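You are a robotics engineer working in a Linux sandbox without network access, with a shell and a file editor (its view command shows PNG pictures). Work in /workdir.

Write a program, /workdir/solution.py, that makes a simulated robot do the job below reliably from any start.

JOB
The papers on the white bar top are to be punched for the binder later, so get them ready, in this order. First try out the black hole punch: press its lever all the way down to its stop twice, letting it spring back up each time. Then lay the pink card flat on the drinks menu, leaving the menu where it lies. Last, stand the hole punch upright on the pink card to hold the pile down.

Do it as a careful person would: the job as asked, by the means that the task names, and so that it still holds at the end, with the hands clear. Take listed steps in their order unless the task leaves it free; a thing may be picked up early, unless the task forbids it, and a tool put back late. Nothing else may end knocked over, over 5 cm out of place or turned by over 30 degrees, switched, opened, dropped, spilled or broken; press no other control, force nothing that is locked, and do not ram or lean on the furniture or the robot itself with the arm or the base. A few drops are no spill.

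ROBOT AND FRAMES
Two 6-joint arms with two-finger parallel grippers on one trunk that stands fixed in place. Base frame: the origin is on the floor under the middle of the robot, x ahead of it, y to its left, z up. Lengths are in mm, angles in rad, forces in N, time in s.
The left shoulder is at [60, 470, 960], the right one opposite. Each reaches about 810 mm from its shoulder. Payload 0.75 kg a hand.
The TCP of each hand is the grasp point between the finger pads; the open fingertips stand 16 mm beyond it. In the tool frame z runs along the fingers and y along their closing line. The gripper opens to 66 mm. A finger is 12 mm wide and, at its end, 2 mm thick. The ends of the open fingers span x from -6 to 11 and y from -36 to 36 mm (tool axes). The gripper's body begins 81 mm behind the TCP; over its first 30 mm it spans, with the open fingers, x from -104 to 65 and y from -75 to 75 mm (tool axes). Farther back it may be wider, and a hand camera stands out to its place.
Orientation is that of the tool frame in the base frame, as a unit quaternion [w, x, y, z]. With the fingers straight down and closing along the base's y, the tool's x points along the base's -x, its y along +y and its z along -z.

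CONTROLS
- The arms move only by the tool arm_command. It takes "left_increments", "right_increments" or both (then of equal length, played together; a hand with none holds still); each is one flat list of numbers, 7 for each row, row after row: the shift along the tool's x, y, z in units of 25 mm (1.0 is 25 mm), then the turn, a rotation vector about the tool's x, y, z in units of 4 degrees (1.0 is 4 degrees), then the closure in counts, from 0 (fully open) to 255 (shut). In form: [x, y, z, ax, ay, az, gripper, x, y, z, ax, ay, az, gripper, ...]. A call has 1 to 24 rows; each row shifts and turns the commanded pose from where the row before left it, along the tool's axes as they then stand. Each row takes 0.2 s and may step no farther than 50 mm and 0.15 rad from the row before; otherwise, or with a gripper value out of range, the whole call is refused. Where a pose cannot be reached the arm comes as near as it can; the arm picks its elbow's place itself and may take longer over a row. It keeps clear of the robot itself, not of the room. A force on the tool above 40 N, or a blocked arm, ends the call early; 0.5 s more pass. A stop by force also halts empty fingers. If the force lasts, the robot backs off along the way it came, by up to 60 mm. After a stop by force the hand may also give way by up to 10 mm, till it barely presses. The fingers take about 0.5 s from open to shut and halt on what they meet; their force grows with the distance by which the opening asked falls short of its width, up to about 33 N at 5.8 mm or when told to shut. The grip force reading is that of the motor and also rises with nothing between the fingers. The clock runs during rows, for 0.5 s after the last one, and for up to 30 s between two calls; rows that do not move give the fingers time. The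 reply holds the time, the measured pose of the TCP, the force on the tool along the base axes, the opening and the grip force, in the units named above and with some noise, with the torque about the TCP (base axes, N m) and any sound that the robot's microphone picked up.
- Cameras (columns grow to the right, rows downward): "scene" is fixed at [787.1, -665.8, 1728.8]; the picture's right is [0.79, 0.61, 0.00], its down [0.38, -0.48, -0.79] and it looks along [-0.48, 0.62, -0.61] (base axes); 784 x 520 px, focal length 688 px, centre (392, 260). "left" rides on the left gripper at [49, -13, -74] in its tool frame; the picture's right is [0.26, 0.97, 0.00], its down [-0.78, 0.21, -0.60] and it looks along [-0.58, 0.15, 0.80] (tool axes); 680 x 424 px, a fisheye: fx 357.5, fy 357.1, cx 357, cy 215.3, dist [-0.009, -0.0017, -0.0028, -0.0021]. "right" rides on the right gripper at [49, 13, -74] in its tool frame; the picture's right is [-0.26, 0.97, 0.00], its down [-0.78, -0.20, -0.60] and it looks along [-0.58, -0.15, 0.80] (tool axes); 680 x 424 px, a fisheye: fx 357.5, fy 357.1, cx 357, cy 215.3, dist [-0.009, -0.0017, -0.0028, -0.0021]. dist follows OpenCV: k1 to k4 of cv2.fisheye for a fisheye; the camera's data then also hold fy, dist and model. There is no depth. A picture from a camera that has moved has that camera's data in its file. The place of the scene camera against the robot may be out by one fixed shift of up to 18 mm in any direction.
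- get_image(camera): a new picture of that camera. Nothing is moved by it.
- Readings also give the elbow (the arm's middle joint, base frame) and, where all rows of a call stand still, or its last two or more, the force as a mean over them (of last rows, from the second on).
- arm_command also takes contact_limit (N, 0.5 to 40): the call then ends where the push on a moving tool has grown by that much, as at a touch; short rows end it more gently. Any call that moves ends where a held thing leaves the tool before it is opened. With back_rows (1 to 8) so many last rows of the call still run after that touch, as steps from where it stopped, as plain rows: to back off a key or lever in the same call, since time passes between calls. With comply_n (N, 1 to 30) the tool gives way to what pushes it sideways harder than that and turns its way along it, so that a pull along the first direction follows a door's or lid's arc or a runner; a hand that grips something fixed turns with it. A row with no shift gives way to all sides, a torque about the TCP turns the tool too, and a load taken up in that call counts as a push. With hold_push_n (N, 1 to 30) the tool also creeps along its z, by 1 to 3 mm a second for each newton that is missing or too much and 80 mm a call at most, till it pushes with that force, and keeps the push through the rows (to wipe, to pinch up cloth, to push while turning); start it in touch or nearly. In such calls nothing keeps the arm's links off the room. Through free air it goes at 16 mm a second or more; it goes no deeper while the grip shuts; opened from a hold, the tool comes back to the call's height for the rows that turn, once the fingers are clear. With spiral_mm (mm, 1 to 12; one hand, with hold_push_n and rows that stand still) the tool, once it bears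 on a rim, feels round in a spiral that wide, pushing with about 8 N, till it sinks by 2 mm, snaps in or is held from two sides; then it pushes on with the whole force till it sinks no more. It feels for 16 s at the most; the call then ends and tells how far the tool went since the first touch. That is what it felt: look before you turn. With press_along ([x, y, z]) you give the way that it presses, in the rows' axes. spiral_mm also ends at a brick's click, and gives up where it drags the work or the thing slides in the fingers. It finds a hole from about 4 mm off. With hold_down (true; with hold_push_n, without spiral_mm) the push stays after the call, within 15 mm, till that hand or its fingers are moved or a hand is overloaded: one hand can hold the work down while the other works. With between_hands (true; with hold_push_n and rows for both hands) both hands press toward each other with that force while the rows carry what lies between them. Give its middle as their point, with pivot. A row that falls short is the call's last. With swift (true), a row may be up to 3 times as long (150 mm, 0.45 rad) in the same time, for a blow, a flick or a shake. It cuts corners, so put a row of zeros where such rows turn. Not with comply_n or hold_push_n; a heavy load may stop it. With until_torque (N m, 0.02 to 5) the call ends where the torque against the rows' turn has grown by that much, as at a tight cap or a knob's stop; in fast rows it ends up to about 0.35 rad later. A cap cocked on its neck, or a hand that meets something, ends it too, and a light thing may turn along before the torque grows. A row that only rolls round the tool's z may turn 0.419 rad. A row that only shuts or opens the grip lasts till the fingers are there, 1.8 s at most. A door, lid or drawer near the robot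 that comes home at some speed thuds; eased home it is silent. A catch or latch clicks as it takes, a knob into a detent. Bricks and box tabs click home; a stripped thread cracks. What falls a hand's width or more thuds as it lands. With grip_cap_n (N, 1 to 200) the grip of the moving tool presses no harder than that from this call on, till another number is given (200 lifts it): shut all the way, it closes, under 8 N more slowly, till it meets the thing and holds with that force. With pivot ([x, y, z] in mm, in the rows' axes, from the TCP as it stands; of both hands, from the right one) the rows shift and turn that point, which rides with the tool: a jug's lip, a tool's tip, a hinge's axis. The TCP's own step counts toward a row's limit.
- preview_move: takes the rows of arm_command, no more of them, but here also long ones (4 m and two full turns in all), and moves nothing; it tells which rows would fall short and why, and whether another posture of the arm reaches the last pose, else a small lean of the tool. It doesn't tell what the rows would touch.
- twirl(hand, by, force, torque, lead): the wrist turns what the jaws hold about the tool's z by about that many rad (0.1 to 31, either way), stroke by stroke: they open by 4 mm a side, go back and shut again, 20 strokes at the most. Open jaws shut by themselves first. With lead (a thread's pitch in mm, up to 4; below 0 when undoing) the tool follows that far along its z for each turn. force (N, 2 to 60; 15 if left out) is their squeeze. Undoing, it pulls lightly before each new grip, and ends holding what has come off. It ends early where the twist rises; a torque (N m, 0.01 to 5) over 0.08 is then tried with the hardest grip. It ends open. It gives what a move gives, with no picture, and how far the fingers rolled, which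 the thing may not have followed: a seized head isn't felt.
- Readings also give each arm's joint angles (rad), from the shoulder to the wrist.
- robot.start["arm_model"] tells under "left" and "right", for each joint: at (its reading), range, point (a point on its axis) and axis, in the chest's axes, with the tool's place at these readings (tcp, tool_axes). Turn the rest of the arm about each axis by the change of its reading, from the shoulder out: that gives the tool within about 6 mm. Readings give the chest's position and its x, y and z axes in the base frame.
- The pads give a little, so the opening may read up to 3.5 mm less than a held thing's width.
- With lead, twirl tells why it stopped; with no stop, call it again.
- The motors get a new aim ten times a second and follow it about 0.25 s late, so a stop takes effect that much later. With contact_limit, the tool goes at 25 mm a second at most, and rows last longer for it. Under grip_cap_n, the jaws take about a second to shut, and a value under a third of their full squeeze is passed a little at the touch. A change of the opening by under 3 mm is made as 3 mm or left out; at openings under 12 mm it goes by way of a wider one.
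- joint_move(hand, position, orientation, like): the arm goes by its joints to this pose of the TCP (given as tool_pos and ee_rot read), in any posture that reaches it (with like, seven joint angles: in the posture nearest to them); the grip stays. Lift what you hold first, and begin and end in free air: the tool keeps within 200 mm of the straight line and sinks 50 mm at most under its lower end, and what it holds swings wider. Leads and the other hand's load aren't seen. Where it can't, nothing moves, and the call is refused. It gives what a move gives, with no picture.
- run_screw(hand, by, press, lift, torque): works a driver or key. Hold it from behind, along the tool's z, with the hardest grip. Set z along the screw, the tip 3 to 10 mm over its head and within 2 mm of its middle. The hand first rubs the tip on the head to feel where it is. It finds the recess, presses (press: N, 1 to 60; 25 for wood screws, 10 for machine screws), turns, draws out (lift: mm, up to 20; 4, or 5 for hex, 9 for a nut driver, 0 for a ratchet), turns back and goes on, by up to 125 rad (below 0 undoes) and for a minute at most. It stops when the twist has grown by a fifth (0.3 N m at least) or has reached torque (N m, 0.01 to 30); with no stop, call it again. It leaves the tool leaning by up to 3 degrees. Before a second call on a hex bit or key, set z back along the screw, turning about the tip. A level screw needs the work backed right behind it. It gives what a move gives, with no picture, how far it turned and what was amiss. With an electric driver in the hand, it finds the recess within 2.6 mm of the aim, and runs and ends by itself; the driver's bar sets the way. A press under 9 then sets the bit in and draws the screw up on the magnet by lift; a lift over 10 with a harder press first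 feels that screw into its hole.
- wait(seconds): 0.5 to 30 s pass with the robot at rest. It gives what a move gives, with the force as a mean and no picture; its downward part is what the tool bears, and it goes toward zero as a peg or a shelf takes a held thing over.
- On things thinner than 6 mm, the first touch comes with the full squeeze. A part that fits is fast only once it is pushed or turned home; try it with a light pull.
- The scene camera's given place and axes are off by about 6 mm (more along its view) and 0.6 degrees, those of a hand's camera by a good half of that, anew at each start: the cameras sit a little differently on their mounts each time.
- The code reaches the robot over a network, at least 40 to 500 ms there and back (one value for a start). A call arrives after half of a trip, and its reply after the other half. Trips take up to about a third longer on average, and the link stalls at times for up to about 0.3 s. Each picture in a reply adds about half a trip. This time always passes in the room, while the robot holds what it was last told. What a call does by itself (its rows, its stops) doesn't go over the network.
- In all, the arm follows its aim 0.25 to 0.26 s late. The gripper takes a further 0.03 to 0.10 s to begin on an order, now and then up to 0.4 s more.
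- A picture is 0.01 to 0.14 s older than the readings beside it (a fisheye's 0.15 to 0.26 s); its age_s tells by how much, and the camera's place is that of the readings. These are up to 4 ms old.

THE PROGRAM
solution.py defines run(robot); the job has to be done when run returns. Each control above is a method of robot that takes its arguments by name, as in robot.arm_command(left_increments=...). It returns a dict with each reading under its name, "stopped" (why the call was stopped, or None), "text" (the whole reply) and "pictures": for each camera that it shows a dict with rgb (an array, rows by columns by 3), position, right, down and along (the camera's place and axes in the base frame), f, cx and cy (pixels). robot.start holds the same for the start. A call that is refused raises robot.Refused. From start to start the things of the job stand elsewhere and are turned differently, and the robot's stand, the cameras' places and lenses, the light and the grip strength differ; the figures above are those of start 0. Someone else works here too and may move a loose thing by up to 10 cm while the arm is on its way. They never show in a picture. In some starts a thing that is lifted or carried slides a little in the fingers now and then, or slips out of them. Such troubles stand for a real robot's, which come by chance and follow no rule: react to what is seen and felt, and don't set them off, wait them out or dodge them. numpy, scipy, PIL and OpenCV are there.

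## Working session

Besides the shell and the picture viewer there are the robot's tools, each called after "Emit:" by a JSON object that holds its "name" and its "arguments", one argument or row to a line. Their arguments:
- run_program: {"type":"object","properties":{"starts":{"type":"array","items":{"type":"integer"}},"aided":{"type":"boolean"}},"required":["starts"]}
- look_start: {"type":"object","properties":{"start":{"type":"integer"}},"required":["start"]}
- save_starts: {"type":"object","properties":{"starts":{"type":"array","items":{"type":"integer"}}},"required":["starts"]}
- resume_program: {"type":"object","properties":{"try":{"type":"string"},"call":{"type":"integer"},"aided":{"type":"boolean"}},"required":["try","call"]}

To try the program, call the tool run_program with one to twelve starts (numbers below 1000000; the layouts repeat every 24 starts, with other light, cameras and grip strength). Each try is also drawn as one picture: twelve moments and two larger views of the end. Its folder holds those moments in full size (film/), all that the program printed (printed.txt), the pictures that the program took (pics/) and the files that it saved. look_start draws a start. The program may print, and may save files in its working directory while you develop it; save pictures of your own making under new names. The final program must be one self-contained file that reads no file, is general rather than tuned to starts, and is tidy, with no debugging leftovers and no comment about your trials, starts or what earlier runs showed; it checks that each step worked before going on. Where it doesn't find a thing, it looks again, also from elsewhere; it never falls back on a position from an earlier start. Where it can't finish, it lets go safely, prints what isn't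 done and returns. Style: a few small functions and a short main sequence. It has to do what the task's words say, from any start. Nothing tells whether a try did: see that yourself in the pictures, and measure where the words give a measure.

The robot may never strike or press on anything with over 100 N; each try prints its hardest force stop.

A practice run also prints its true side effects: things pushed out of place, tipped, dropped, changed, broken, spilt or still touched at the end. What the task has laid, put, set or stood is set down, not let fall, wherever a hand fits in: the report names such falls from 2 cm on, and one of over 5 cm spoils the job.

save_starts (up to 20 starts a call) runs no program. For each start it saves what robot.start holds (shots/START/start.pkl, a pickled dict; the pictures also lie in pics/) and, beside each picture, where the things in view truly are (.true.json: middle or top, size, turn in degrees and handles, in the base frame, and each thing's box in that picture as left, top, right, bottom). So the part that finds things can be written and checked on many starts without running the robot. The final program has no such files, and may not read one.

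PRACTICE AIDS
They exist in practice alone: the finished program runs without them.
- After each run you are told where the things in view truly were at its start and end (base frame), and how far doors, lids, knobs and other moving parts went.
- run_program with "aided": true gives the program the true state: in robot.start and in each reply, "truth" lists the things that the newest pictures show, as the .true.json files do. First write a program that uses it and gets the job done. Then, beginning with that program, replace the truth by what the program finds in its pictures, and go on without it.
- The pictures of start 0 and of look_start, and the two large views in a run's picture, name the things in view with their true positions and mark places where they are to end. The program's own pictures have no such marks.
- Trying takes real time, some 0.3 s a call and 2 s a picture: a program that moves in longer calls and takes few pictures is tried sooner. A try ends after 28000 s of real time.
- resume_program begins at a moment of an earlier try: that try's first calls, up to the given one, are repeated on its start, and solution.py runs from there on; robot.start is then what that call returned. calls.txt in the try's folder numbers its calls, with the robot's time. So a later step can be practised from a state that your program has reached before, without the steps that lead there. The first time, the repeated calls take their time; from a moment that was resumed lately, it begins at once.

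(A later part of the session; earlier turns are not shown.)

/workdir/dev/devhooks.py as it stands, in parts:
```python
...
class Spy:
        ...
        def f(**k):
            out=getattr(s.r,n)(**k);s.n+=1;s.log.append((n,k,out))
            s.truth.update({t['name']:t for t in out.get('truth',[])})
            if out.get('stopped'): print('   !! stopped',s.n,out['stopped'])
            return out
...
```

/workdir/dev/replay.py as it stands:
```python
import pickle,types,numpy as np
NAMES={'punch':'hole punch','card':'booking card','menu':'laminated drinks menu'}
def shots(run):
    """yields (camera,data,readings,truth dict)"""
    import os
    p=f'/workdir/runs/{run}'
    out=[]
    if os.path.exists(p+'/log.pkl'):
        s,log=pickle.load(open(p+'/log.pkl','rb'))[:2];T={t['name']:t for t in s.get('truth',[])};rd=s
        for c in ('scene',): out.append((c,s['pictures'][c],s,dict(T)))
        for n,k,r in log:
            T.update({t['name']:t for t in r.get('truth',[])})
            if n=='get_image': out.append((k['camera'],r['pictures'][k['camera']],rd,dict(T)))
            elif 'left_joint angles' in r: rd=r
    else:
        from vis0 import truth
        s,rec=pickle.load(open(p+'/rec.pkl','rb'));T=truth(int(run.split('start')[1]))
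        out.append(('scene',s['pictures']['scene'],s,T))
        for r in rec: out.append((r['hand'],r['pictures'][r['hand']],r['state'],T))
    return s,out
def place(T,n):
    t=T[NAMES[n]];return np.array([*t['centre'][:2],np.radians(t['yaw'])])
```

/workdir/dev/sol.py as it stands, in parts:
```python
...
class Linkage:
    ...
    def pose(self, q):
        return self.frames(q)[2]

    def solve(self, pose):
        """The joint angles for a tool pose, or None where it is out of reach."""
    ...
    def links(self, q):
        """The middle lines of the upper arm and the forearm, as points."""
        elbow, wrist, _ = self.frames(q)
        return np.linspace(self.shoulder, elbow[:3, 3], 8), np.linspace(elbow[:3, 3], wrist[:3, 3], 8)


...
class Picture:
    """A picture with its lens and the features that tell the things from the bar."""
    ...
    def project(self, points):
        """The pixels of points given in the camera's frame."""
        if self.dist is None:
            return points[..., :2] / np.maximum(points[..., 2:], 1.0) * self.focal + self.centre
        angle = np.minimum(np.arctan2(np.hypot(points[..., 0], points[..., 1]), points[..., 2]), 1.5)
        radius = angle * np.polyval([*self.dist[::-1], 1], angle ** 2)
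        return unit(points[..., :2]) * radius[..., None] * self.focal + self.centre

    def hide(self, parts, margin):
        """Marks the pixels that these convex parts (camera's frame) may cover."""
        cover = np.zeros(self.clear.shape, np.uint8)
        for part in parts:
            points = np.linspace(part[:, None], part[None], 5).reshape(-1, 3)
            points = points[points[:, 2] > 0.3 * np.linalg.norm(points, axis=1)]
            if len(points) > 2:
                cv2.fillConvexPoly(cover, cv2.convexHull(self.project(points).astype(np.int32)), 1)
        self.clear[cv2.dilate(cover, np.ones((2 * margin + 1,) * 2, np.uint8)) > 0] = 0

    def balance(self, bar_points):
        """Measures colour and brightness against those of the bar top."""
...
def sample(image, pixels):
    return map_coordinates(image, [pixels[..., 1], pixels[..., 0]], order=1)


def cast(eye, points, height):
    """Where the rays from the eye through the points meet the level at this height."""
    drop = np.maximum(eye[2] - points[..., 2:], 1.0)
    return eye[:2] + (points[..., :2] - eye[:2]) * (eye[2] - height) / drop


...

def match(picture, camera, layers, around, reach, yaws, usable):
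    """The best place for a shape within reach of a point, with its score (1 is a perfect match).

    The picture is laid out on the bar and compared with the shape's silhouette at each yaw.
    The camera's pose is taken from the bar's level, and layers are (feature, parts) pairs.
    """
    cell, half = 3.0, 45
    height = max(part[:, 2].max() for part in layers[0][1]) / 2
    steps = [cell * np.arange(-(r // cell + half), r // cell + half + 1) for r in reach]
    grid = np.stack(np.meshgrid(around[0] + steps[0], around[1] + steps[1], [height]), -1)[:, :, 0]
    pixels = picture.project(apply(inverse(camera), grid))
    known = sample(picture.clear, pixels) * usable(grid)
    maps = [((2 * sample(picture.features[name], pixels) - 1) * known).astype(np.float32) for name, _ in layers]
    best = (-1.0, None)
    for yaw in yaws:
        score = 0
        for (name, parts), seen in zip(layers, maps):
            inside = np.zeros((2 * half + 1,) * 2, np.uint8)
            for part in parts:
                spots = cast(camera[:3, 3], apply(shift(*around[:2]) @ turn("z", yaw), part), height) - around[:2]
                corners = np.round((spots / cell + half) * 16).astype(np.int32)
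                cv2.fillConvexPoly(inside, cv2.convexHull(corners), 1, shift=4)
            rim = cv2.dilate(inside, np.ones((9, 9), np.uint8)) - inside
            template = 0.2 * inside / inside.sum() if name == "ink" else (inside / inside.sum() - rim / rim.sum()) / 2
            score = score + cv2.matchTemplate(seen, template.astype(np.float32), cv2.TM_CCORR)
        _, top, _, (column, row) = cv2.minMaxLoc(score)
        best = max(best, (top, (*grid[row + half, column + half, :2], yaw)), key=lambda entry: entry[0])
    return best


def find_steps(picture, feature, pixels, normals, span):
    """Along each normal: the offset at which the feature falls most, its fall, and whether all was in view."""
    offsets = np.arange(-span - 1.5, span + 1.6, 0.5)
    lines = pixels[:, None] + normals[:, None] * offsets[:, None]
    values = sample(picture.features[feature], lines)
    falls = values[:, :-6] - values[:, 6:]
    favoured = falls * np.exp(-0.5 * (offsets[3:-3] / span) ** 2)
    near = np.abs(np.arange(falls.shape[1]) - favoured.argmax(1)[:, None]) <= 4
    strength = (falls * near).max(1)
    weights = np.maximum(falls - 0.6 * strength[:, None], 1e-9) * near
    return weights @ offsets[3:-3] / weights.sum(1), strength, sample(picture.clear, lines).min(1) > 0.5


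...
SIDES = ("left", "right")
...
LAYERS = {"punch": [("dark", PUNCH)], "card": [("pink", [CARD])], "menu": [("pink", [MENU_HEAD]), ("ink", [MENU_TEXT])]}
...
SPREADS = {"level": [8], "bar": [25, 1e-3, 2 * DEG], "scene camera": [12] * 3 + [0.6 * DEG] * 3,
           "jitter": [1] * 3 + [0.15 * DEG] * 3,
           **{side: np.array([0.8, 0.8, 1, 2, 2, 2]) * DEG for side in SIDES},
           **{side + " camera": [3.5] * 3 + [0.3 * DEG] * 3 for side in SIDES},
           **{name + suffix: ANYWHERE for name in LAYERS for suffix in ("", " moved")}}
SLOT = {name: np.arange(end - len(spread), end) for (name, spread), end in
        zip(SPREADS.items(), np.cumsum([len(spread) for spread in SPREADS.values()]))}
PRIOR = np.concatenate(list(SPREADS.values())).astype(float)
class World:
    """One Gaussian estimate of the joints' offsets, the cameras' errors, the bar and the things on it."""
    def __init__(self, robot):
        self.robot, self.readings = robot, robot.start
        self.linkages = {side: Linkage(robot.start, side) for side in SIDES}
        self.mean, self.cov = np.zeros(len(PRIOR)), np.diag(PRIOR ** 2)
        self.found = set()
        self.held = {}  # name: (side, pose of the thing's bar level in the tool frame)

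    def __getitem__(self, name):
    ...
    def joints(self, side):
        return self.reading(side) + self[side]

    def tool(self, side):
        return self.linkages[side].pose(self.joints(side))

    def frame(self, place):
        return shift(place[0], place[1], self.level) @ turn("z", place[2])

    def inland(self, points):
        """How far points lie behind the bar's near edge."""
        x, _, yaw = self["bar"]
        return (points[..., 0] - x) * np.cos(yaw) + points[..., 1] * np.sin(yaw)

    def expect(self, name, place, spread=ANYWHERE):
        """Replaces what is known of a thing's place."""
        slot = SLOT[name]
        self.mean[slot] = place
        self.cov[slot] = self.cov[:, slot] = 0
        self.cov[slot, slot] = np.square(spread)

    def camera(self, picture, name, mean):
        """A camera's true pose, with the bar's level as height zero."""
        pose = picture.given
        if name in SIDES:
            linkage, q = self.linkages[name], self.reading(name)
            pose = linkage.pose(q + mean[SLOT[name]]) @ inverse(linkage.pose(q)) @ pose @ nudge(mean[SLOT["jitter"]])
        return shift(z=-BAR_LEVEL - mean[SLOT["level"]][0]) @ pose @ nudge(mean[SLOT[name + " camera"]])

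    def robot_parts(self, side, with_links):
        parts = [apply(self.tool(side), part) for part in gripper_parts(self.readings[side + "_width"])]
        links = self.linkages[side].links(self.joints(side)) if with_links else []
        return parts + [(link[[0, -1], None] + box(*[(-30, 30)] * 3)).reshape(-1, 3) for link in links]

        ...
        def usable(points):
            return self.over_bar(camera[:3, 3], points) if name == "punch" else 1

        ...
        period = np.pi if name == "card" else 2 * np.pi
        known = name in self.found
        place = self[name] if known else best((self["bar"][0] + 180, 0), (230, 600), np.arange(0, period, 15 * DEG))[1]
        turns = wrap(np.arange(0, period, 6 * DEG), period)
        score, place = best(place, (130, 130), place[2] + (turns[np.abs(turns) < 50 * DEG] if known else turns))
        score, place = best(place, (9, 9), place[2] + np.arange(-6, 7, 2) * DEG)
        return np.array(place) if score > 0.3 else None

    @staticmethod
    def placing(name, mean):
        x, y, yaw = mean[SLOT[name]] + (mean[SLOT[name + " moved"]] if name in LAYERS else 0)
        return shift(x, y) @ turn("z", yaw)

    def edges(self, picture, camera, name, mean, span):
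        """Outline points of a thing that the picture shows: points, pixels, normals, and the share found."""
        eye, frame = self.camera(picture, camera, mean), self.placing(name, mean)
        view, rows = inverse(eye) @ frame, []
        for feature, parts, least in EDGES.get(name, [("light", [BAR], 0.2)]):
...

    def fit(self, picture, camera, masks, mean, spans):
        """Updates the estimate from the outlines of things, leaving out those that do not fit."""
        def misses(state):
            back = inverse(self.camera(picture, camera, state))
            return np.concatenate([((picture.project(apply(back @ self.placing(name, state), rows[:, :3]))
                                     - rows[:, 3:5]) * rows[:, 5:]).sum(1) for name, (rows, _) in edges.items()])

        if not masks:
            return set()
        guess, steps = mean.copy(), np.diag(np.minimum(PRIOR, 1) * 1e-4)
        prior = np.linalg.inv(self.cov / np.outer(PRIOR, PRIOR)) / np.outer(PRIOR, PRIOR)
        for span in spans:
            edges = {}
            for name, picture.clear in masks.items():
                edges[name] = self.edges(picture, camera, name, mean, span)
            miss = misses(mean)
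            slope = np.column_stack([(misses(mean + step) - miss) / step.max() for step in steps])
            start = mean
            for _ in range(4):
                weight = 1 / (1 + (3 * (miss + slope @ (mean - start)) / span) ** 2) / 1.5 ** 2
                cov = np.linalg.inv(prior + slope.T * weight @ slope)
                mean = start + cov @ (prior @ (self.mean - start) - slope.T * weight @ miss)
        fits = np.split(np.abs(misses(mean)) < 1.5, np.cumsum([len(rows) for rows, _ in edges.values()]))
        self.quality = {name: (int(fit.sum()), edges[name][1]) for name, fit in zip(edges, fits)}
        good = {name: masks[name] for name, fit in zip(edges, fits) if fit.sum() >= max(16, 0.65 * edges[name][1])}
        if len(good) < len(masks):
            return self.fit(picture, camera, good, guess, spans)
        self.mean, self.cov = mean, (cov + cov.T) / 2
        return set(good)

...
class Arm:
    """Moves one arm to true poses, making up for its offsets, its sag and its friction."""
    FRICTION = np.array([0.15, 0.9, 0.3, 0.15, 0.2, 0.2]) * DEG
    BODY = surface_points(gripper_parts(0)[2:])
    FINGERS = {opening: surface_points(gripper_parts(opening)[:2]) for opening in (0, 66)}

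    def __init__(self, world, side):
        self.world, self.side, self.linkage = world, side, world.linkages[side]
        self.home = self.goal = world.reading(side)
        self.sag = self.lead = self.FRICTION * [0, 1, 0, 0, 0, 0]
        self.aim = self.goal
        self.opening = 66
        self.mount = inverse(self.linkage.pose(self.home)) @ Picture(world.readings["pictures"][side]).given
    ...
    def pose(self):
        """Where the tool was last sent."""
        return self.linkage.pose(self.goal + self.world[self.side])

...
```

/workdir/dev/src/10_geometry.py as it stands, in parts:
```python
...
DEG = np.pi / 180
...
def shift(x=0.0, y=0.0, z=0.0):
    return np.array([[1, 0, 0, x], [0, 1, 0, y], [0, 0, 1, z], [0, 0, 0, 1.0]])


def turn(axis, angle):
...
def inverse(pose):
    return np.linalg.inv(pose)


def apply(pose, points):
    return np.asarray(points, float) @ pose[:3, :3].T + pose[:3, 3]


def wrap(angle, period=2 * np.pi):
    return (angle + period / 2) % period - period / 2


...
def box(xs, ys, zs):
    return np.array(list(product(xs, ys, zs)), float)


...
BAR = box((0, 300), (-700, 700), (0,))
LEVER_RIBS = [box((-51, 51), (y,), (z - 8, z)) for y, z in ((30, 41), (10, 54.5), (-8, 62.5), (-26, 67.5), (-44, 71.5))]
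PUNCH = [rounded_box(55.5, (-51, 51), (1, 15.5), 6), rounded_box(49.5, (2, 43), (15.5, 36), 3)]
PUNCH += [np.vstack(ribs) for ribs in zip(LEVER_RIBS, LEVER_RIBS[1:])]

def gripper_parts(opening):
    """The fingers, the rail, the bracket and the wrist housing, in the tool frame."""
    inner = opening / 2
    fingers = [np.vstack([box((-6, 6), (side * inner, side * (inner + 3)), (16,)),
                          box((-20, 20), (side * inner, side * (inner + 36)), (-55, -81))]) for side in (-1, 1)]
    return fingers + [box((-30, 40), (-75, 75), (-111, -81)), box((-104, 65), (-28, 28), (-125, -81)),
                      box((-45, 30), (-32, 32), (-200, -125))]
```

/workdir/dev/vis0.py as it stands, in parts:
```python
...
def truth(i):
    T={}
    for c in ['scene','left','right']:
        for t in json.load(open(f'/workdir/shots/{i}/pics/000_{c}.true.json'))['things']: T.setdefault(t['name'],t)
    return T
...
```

View /tmp/p.png

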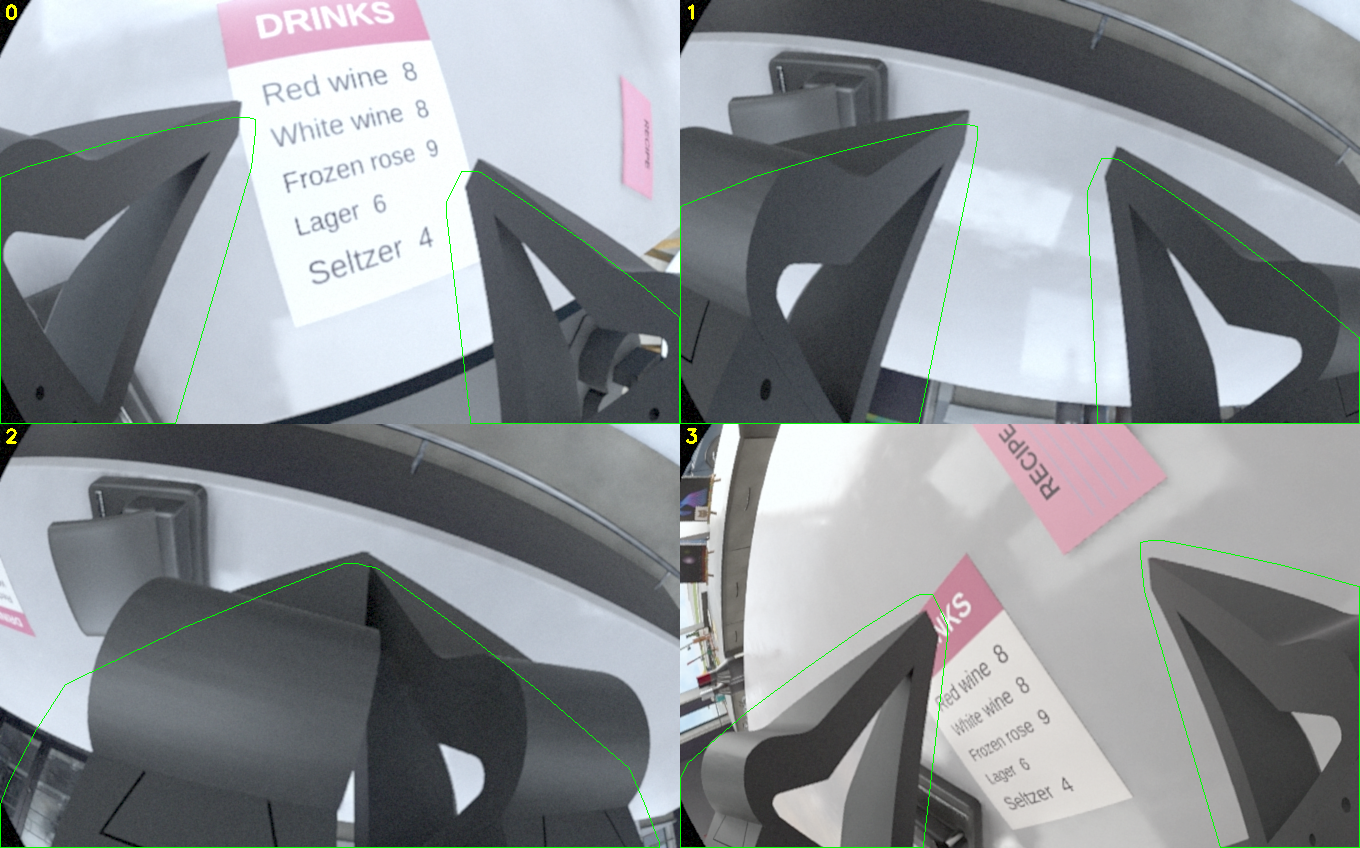

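```bash
cd /workdir/dev; python - <<'EOF'
p='src/10_geometry.py';s=open(p).read()
a=s.index('LEVER_RIBS = ');b=s.index('PUNCH = [')
s=s[:a]+'''LEVER_RIBS = [np.vstack([box((-51, 51), (y,), (z - 7.5, z)), box((-20, 20), (y,), (z + 2,))])
              for y, z in ((30, 40.5), (10, 54), (-8, 62), (-26, 67), (-44, 70.5))]
'''+s[b:]
a=s.index('def gripper_parts')
s=s[:a]+'''def finger_parts(opening):
    """The fingers' blades and knuckles, in the tool frame."""
    def slice_at(side, xs, thickness, zs):
        return box(xs, (side * opening / 2, side * (opening / 2 + thickness)), zs)

    return [np.vstack([slice_at(side, *part) for part in parts]) for side in (-1, 1)
            for parts in ([((-6, 7), 3, (16,)), ((-14, 22), 32, (-48, -81))], [((-14, 31), 30, (-47, -81))])]


HAND_PARTS = [box((-30, 40), (-75, 75), (-111, -81)), box((-104, 65), (-28, 28), (-125, -81)),
              box((-45, 30), (-32, 32), (-200, -125))]  # rail, bracket with camera, wrist
'''
open(p,'w').write(s)

p='src/30_vision.py';s=open(p).read()
a=s.index('def match(');b=s.index('def find_steps')
s=s[:a]+'''def match(picture, camera, layers, around, reach, yaws, usable, favour=0.0):
    """For each yaw, the best score (1 is a perfect match) and place of a shape within reach of a place.

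    The picture is laid out on the bar and compared with the shape's silhouette. The camera's pose is taken
    from the bar's level, and layers are (feature, parts) pairs. The given place itself gains by favour.
    """
    cell, half = 3.0, 45
    height = max(part[:, 2].max() for part in layers[0][1]) / 2
    steps = [cell * np.arange(-(r // cell + half), r // cell + half + 1) for r in reach]
    grid = np.stack(np.meshgrid(around[0] + steps[0], around[1] + steps[1], [height]), -1)[:, :, 0]
    pixels = picture.project(apply(inverse(camera), grid))
    known = sample(picture.clear, pixels) * usable(grid)
    maps = [((2 * sample(picture.features[name], pixels) - 1) * known).astype(np.float32) for name, _ in layers]
    spots = grid[half:-half, half:-half, :2]
    nearness = favour * np.exp(-0.5 * np.square((spots - around[:2]) / 30).sum(2))
    matches = []
    for yaw in yaws:
        score = nearness * np.exp(-0.5 * (wrap(yaw - around[2]) / (12 * DEG)) ** 2)
        for (name, parts), seen in zip(layers, maps):
            inside = np.zeros((2 * half + 1,) * 2, np.uint8)
            for part in parts:
                corners = cast(camera[:3, 3], apply(shift(*around[:2]) @ turn("z", yaw), part), height) - around[:2]
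                cv2.fillConvexPoly(inside, cv2.convexHull(((corners / cell + half) * 16).astype(np.int32)), 1, shift=4)
            rim = cv2.dilate(inside, np.ones((9, 9), np.uint8)) - inside
            template = 0.2 * inside / inside.sum() if name == "ink" else (inside / inside.sum() - rim / rim.sum()) / 2
            score = score + cv2.matchTemplate(seen, template.astype(np.float32), cv2.TM_CCORR)
        _, top, _, (column, row) = cv2.minMaxLoc(score)
        matches.append((top, *spots[row, column], yaw))
    return np.array(sorted(matches, reverse=True))


'''+s[b:]
open(p,'w').write(s)

p='src/40_world.py';s=open(p).read()
s=s.replace('''        self.held = {}  # name: (side, pose of the thing's bar level in the tool frame)\n''','')
a=s.index('    def robot_parts');b=s.index('    @staticmethod\n    def placing')
s=s[:a]+'''    def take(self, camera, data=None):
        """A picture with the robot blanked out, and its camera's pose. None if it shows too little of the bar."""
        picture = Picture(data or self.robot.get_image(camera=camera)["pictures"][camera])
        eye = self.camera(picture, camera, self.mean)
        for side in SIDES:
            parts = finger_parts(self.readings[side + "_width"]) + (HAND_PARTS if side != camera else [])
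            parts = [apply(self.tool(side), part) for part in parts]
            if side != camera:
                parts += [(link[[0, -1], None] + box(*[(-30, 30)] * 3)).reshape(-1, 3)
                          for link in self.linkages[side].links(self.joints(side))]
            picture.hide(inverse(shift(z=self.level) @ eye), parts, 14 if side == camera else 6)
        lit = picture.balance(apply(inverse(eye), box(np.arange(400, 760, 15), np.arange(-600, 600, 15), (0,))))
        return (picture, eye) if lit else (None, None)

    def see(self, camera, data=None):
        """Takes a picture into the estimate, and returns the names of the things that it shows well."""
        picture, eye = self.take(camera, data)
        if picture is None:
            return set()
        if "bar" not in self.found:
            self.find_bar(picture, eye)
        seen = set()
        for name in LAYERS:
            fits = [self.fit(picture, camera, name, guess, (14, 8, 4, 3)) for guess in self.search(picture, camera, name)]
            share, mean, cov = max(fits, key=lambda fit: fit[0], default=(0, None, None))
            if share > 0.65:
                self.mean, self.cov = mean, cov
                seen.add(name)
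            if name == "punch" and name in seen | self.found:
                picture.hide(inverse(self.camera(picture, camera, self.mean)) @ self.placing(name, self.mean), PUNCH, 4)
        self.keep_unmoved(seen)
        if self.inland(eye[:3, 3]) > 10:  # from in front of the bar, its side would pass for its top
            share, mean, cov = self.fit(picture, camera, "bar", self.mean, (20, 8, 3))
            if share > 0.65:
                self.mean, self.cov = mean, cov
        self.expect("jitter", 0, SPREADS["jitter"])
        self.found |= seen
        return seen

    def find_bar(self, picture, eye):
        xs = np.arange(200, 520, 3.0)
        pixels = picture.project(apply(inverse(eye), box(xs, np.arange(-500, 500, 10), (0,)))).reshape(len(xs), -1, 2)
        known = sample(picture.clear, pixels)
        dark = (sample(picture.features["dark"], pixels) * known).sum(1) > 0.6 * known.sum(1)
        self.mean[SLOT["bar"][0]] = xs[dark].max(initial=xs[0])
        self.found.add("bar")

    def over_bar(self, eye, points):
        depth = self.inland(cast(eye, points, 0))
        return (depth > 6) & (depth < 640)

    def search(self, picture, camera, name):
        """Guesses of the estimate with the thing where the picture may show it: near where it was, or else anywhere."""
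        def matches(around, reach, yaws, favour=0.0):
            return match(picture, eye, LAYERS[name], np.array(around), reach, around[2] + yaws * DEG,
                         lambda points: self.over_bar(eye[:3, 3], points) if name == "punch" else 1, favour)

        eye, half = self.camera(picture, camera, self.mean), 90 if name == "card" else 180
        if name in self.found:
            rough = matches(self[name], (140, 140), np.arange(-half, half, 6), 0.08)
        else:
            place = matches((self["bar"][0] + 180, 0, 0), (230, 600), np.arange(-half, half, 15))[0, 1:]
            rough = matches(place, (60, 60), np.arange(-half, half, 6))
        rough, guesses = rough[rough[:, 0] > max(0.3, rough[0, 0] - 0.2)], []
        while len(rough) and len(guesses) < (5 if name == "punch" else 1):
            place = matches(rough[0, 1:], (9, 9), np.arange(-6, 7, 2))[0, 1:]
            rough = rough[np.abs(wrap(rough[:, 3] - place[2])) > 40 * DEG]
            guesses.append(self.mean.copy())
            guesses[-1][SLOT[name + " moved"]] = place - self[name]
        return guesses

'''+s[b:]
a=s.index('    def fit(')
s=s[:a]+'''    def fit(self, picture, camera, name, mean, spans):
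        """The share of a thing's outline that can be fitted, with the estimate and covariance that fit it."""
        def misses(state):
            view = inverse(self.camera(picture, camera, state)) @ self.placing(name, state)
            return ((picture.project(apply(view, rows[:, :3])) - rows[:, 3:5]) * rows[:, 5:]).sum(1)

        steps, expected = np.diag(np.minimum(PRIOR, 1) * 1e-4), self.mean.copy()
        if name in LAYERS:
            expected[SLOT[name + " moved"]] = mean[SLOT[name + " moved"]]
        prior = np.linalg.inv(self.cov / np.outer(PRIOR, PRIOR)) / np.outer(PRIOR, PRIOR)
        for span in spans:
            rows, in_view = self.edges(picture, camera, name, mean, span)
            miss, start = misses(mean), mean
            slope = np.column_stack([(misses(mean + step) - miss) / step.max() for step in steps])
            for _ in range(4):
                weight = 1 / (1 + (3 * (miss + slope @ (mean - start)) / span) ** 2) / 1.5 ** 2
                cov = np.linalg.inv(prior + slope.T * weight @ slope)
                mean = start + cov @ (prior @ (expected - start) - slope.T * weight @ miss)
        return np.exp(-(misses(mean) / 1.5) ** 4).sum() / max(in_view, 25), mean, (cov + cov.T) / 2

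    def keep_unmoved(self, names):
        """Things that are where they were tighten the calibration; the others get their new places."""
        def surprise(name):
            slot = SLOT[name + " moved"]
            return self.mean[slot] @ np.linalg.solve(self.cov[np.ix_(slot, slot)], self.mean[slot])

        names = set(names)
        while names:
            name = min(sorted(names), key=surprise)
            slot = SLOT[name + " moved"]
            if name in self.found and surprise(name) < 25:
                gain = self.cov[:, slot] @ np.linalg.inv(self.cov[np.ix_(slot, slot)])
                self.mean, self.cov = self.mean - gain @ self.mean[slot], self.cov - gain @ self.cov[slot]
            else:
                merge = np.eye(len(PRIOR))
                merge[SLOT[name], slot] = 1
                self.mean, self.cov = merge @ self.mean, merge @ self.cov @ merge.T
            self.expect(name + " moved", 0)
            names.remove(name)
'''
open(p,'w').write(s)

p='src/30_vision.py';s=open(p).read()
s=s.replace('''    def hide(self, parts, margin):
        """Marks the pixels that these convex parts (camera's frame) may cover."""''','''    def hide(self, view, parts, margin):
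        """Marks the pixels that convex parts may cover. view takes them into the camera's frame."""''')
s=s.replace("points = np.linspace(part[:, None], part[None], 5).reshape(-1, 3)\n            points = points[","points = apply(view, np.linspace(part[:, None], part[None], 5).reshape(-1, 3))\n            points = points[")
open(p,'w').write(s)
p='src/50_motion.py';s=open(p).read()
s=s.replace("gripper_parts(0)[2:]","HAND_PARTS").replace("gripper_parts(opening)[:2]","finger_parts(opening)")
open(p,'w').write(s)
EOF
./build.sh
cat > t_scene.py <<'EOF'
import sys,time,types,glob,os
from sol import *
from vis0 import start,truth
from replay import *
np.set_printoptions(suppress=True,linewidth=200,precision=1)
def err(w,T,n):
    e=w[n]-place(T,n);e[2]=wrap(e[2],np.pi if n=='card' else 2*np.pi)/DEG;return e
def spy_fit(w):
    Q={};f=w.fit
    def fit(p,c,n,*a):
        r=f(p,c,n,*a);Q.setdefault(n,[]).append(round(float(r[0]),2));return r
    w.fit=fit;return Q
if __name__=='__main__':
  for i in (map(int,sys.argv[1:]) if sys.argv[1:] else sorted(int(os.path.basename(d)) for d in glob.glob('../shots/*'))):
    s=start(i);T=truth(i);w=World(types.SimpleNamespace(start=s));t=time.time();Q=spy_fit(w)
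    seen=w.see('scene',s['pictures']['scene'])
    print(i,*[f'{n} {err(w,T,n)}' if n in seen else n.upper()+' MISSING' for n in NAMES],'bar',w['bar'][[0,2]]/[1,DEG],Q,round(time.time()-t,1),flush=True)
EOF
export OMP_NUM_THREADS=1 OPENBLAS_NUM_THREADS=1; python t_scene.py
```

```text
0 punch [-8.3  4.5 -1.1] card [-9.8  8.8 -0. ] menu [-9.1  7.   0.1] bar [322.6  -0.2] {'punch': [0.82, 0.31], 'card': [1.0], 'menu': [0.99], 'bar': [0.87]} 0.5
1 punch [ -9.1 -11.7  -0.9] card [-8.1 -7.7  0.7] menu [-8.5 -8.8 -0.4] bar [323.8  -0. ] {'punch': [0.75, 0.29, 0.24, 0.33, 0.31], 'card': [1.0], 'menu': [0.97], 'bar': [0.95]} 0.6
2 punch [ 0.3 15.8  0.6] card [ 5.3 18.4  0.8] menu [ 3.1 17.9 -0.1] bar [332.   0.] {'punch': [0.94, 0.46, 0.37, 0.45, 0.13], 'card': [1.0], 'menu': [0.98]} 0.6
3 punch [  1.3 -14.1  -0.5] card [-4.1 -7.9  0.3] menu [ -1.7 -10.2   0.3] bar [329.   -0.7] {'punch': [0.92, 0.75, 0.44, 0.3, 0.11], 'card': [1.0], 'menu': [0.92], 'bar': [0.93]} 0.6
4 punch [-7.1  4.  -0.2] card [-5.3  7.2 -0.5] menu [-7.   7.2  0.2] bar [327.3  -0.3] {'punch': [0.97, 0.45, 0.31, 0.13, 0.26], 'card': [1.0], 'menu': [0.9], 'bar': [0.98]} 0.6
5 punch [ -2.6 -15.3  -0.2] card [ -4.7 -11.2   0.1] menu [ -4.4 -12.5   0.3] bar [328.3  -0.3] {'punch': [0.97, 0.28, 0.24, 0.37, 0.16], 'card': [1.0], 'menu': [0.95], 'bar': [0.9]} 0.6
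6 punch [-15.7  -1.3  -0.6] card [-19.7   4.7  -0.5] menu [-17.6   1.4  -0.4] bar [314.5  -0.6] {'punch': [0.98, 0.56, 0.5, 0.15], 'card': [1.0], 'menu': [0.91], 'bar': [0.94]} 0.6
7 punch [ 9.4 -4.8 -0.1] card [ 6.9 -2.   0.1] menu [ 6.5 -2.2 -0.4] bar [347.5  -0.8] {'punch': [0.93, 0.67, 0.6, 0.6, 0.14], 'card': [1.0], 'menu': [0.86], 'bar': [0.88]} 0.6
8 punch [12.2 -0.8  0.6] card [10.6  1.  -0.4] menu [11.1  1.1  0.2] bar [343.6   0.1] {'punch': [0.45, 0.57, 0.8, 0.62, 0.37], 'card': [0.99], 'menu': [0.98], 'bar': [0.81]} 0.6
9 punch [-3.1 -6.2  1. ] card [-2.9 -4.2 -0.4] menu [-2.8 -4.6 -0.5] bar [330.2  -0. ] {'punch': [0.81, 0.22, 0.4, 0.19, 0.23], 'card': [1.0], 'menu': [0.98], 'bar': [0.85]} 0.6
10 punch [-11.4 -13.1  -1.2] card [-14.6  -8.2   0.2] menu [-13.4  -9.2  -0.3] bar [318.4  -0.4] {'punch': [0.99, 0.44, 0.41, 0.14, 0.26], 'card': [0.99], 'menu': [0.99], 'bar': [0.91]} 0.6
11 PUNCH MISSING card [-1.   6.6  0.6] menu [-2.8  5.8 -0.2] bar [328.3   0.4] {'punch': [0.43, 0.5, 0.44, 0.21, 0.14], 'card': [1.0], 'menu': [1.0], 'bar': [0.87]} 0.6
12 punch [-8.4 -8.9  0.3] card [-1.6 -8.2  0.4] menu [-3.7 -7.7  0.5] bar [327.8   0.6] {'punch': [0.83, 0.61, 0.34, 0.22, 0.41], 'card': [1.0], 'menu': [0.98], 'bar': [0.79]} 0.6
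13 punch [ 11.2 -13.3  -0.3] card [  7.8 -10.   -0.3] menu [  9.8 -10.   -0.4] bar [342.   -0.2] {'punch': [0.82, 0.4, 0.71, 0.45, 0.34], 'card': [1.0], 'menu': [0.98], 'bar': [1.0]} 0.6
14 punch [4.7 0.2 1.1] card [6.2 3.5 0.6] menu [4.7 2.2 0.2] bar [337.5   0.1] {'punch': [0.98, 0.36, 0.5], 'card': [1.0], 'menu': [0.97], 'bar': [1.0]} 0.6
15 punch [-6.7  0.8  0.2] card [-6.5  4.  -0.3] menu [-5.1  4.  -0.5] bar [328.3  -0.2] {'punch': [0.77, 0.32, 0.41, 0.37], 'card': [1.0], 'menu': [0.91], 'bar': [0.95]} 0.6
16 punch [-8.8  6.3  1.2] card [-6.5  9.5  0.2] menu [-8.4  8.7  0.3] bar [324.1   0.3] {'punch': [0.74, 0.33, 0.48, 0.29, 0.34], 'card': [0.98], 'menu': [0.97], 'bar': [0.98]} 0.7
17 punch [-14.9  -5.5   0.1] card [-11.3  -1.5   0.3] menu [-13.8  -3.6   0.9] bar [308.   0.] {'punch': [0.81, 0.25, 0.19, 0.39, 0.21], 'card': [1.0], 'menu': [0.96]} 0.7
18 punch [5.9 4.4 0.7] card [ 7.1 10.5 -0.2] menu [6.9 9.4 0.4] bar [386.   0.] {'punch': [0.66, 0.46, 0.2], 'card': [1.0], 'menu': [0.99]} 0.5
19 punch [ 3.6  5.9 -0.4] card [2.4 7.  0.1] menu [ 1.7  6.3 -0.3] bar [335.6  -0.2] {'punch': [0.98, 0.34, 0.51, 0.29, 0.25], 'card': [1.0], 'menu': [0.97], 'bar': [0.91]} 0.7
20 punch [  6.6 -15.8  -0. ] card [  3.9 -11.7  -0.3] menu [  4.  -12.9   0.2] bar [338.7  -0.4] {'punch': [0.96, 0.25, 0.28, 0.17, 0.41], 'card': [0.99], 'menu': [0.96], 'bar': [1.0]} 0.6
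21 punch [  2.4 -11.2   1.2] card [ 4.4 -7.6  0.3] menu [ 3.8 -8.5  1. ] bar [383.1   0.1] {'punch': [0.96, 0.68, 0.52, 0.56, 0.25], 'card': [1.0], 'menu': [0.97], 'bar': [0.73]} 0.7
22 punch [7.1 0.2 0.5] card [6.3 7.9 0.2] menu [7.3 6.3 0.1] bar [341.   0.] {'punch': [0.44, 0.66], 'card': [0.99], 'menu': [0.99]} 0.5
23 punch [-1.9 -0.9 -0.4] card [-3.5  3.4 -0.4] menu [-1.7  1.5 -0.2] bar [331.5  -0.3] {'punch': [0.97, 0.41, 0.53], 'card': [1.0], 'menu': [0.95], 'bar': [0.86]} 0.6
24 punch [-4.1  4.4 -0.2] card [-2.8  7.8  0.4] menu [-3.5  6.6  0.6] bar [328.7   0.1] {'punch': [0.97, 0.75, 0.7, 0.78], 'card': [1.0], 'menu': [0.98], 'bar': [0.98]} 0.6
25 punch [-10.   10.2  -0.2] card [-2.3 13.6  1.3] menu [-5.5 13.1  0.3] bar [323.   0.] {'punch': [1.0, 0.42, 0.43], 'card': [1.0], 'menu': [1.0]} 0.6
26 punch [-2.3  4.8  0.1] card [-1.5  6.7  0.5] menu [-1.9  6.7 -0.6] bar [331.   -0.2] {'punch': [0.95, 0.47, 0.13, 0.39, 0.35], 'card': [1.0], 'menu': [0.97], 'bar': [1.0]} 0.7
27 punch [-13.   -0.1   0.6] card [-9.5  2.   0.7] menu [-9.9  1.5  0.6] bar [314.   0.] {'punch': [0.54, 0.82, 0.31, 0.29, 0.29], 'card': [1.0], 'menu': [0.94]} 0.6
28 punch [ 0.5 -3.6 -1.2] card [-2.6  2.9 -0.9] menu [-1.9  1.2 -0.2] bar [331.   -0.6] {'punch': [0.87, 0.39], 'card': [0.98], 'menu': [0.99], 'bar': [0.98]} 0.5
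29 punch [ -1.  -17.7  -0.3] card [ -0.9 -11.6   0.5] menu [ -1.7 -13.4   0.5] bar [329.9  -0. ] {'punch': [0.97, 0.49, 0.32, 0.25, 0.28], 'card': [1.0], 'menu': [0.95], 'bar': [0.94]} 0.6
30 punch [-2.6 -1.6 -0.4] card [-4.1  3.  -0.1] menu [-3.1  1.  -0.1] bar [328.8  -0.3] {'punch': [0.95, 0.36, 0.54, 0.41, 0.23], 'card': [1.0], 'menu': [0.97], 'bar': [0.95]} 0.6
31 punch [ 0.3 10.5  0.5] card [ 3.7 14.5  0.4] menu [ 1.1 12.9  0.2] bar [335.5   0.4] {'punch': [0.99, 0.44], 'card': [1.0], 'menu': [0.79], 'bar': [0.99]} 0.5
32 punch [-6.  -6.  -0.4] card [-7.2 -3.1 -0.5] menu [-6.9 -3.5 -0.1] bar [324.5  -0.1] {'punch': [0.85, 0.4, 0.49, 0.58, 0.71], 'card': [1.0], 'menu': [0.99], 'bar': [1.0]} 0.6
33 punch [-0.9  1.9 -0.8] card [-3.8  3.7 -0.2] menu [-2.7  3.2 -0.6] bar [330.6  -0.4] {'punch': [0.98, 0.53, 0.53, 0.46, 0.17], 'card': [1.0], 'menu': [0.98], 'bar': [0.87]} 0.6
34 punch [-2.3 -3.3 -0.8] card [-6.3 -0.9 -0.1] menu [-4.3 -0.9 -0.3] bar [328.7  -0.6] {'punch': [0.3, 0.39, 0.78, 0.3, 0.19], 'card': [1.0], 'menu': [1.0], 'bar': [0.97]} 0.6
35 punch [ 4.6 23.2  0.2] card [ 6.8 31.7  1.2] menu [ 5.1 28.8  0.1] bar [347.   0.] {'punch': [0.93, 0.43, 0.48, 0.21, 0.23], 'card': [1.0], 'menu': [0.99]} 0.6
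36 punch [ -5.1 -15.2   0.6] card [ -6.4 -10.1   0.1] menu [ -6.4 -10.8   0.2] bar [327.7  -0.3] {'punch': [0.84, 0.47, 0.19, 0.16, 0.38], 'card': [0.99], 'menu': [0.95], 'bar': [0.77]} 0.7
37 punch [ 6.  -4.1 -0.1] card [6.7 2.5 0.2] menu [7.2 0.2 0.1] bar [339.6   0.4] {'punch': [0.89, 0.42, 0.3, 0.43, 0.51], 'card': [1.0], 'menu': [0.98], 'bar': [0.82]} 0.7
38 punch [  7.5 -15.9  -0.5] card [ -2.8 -10.3  -0.3] menu [  1.5 -11.5  -0.9] bar [335.   -1.1] {'punch': [0.73, 0.95, 0.18, 0.7, 0.24], 'card': [0.99], 'menu': [0.96], 'bar': [0.96]} 0.7
39 punch [-1.4  0.8  0.3] card [-5.4  6.6 -0.7] menu [-3.5  5.4 -0.5] bar [328.1  -0.5] {'punch': [0.99, 0.41, 0.34, 0.23, 0.24], 'card': [1.0], 'menu': [0.97], 'bar': [0.95]} 0.7
```

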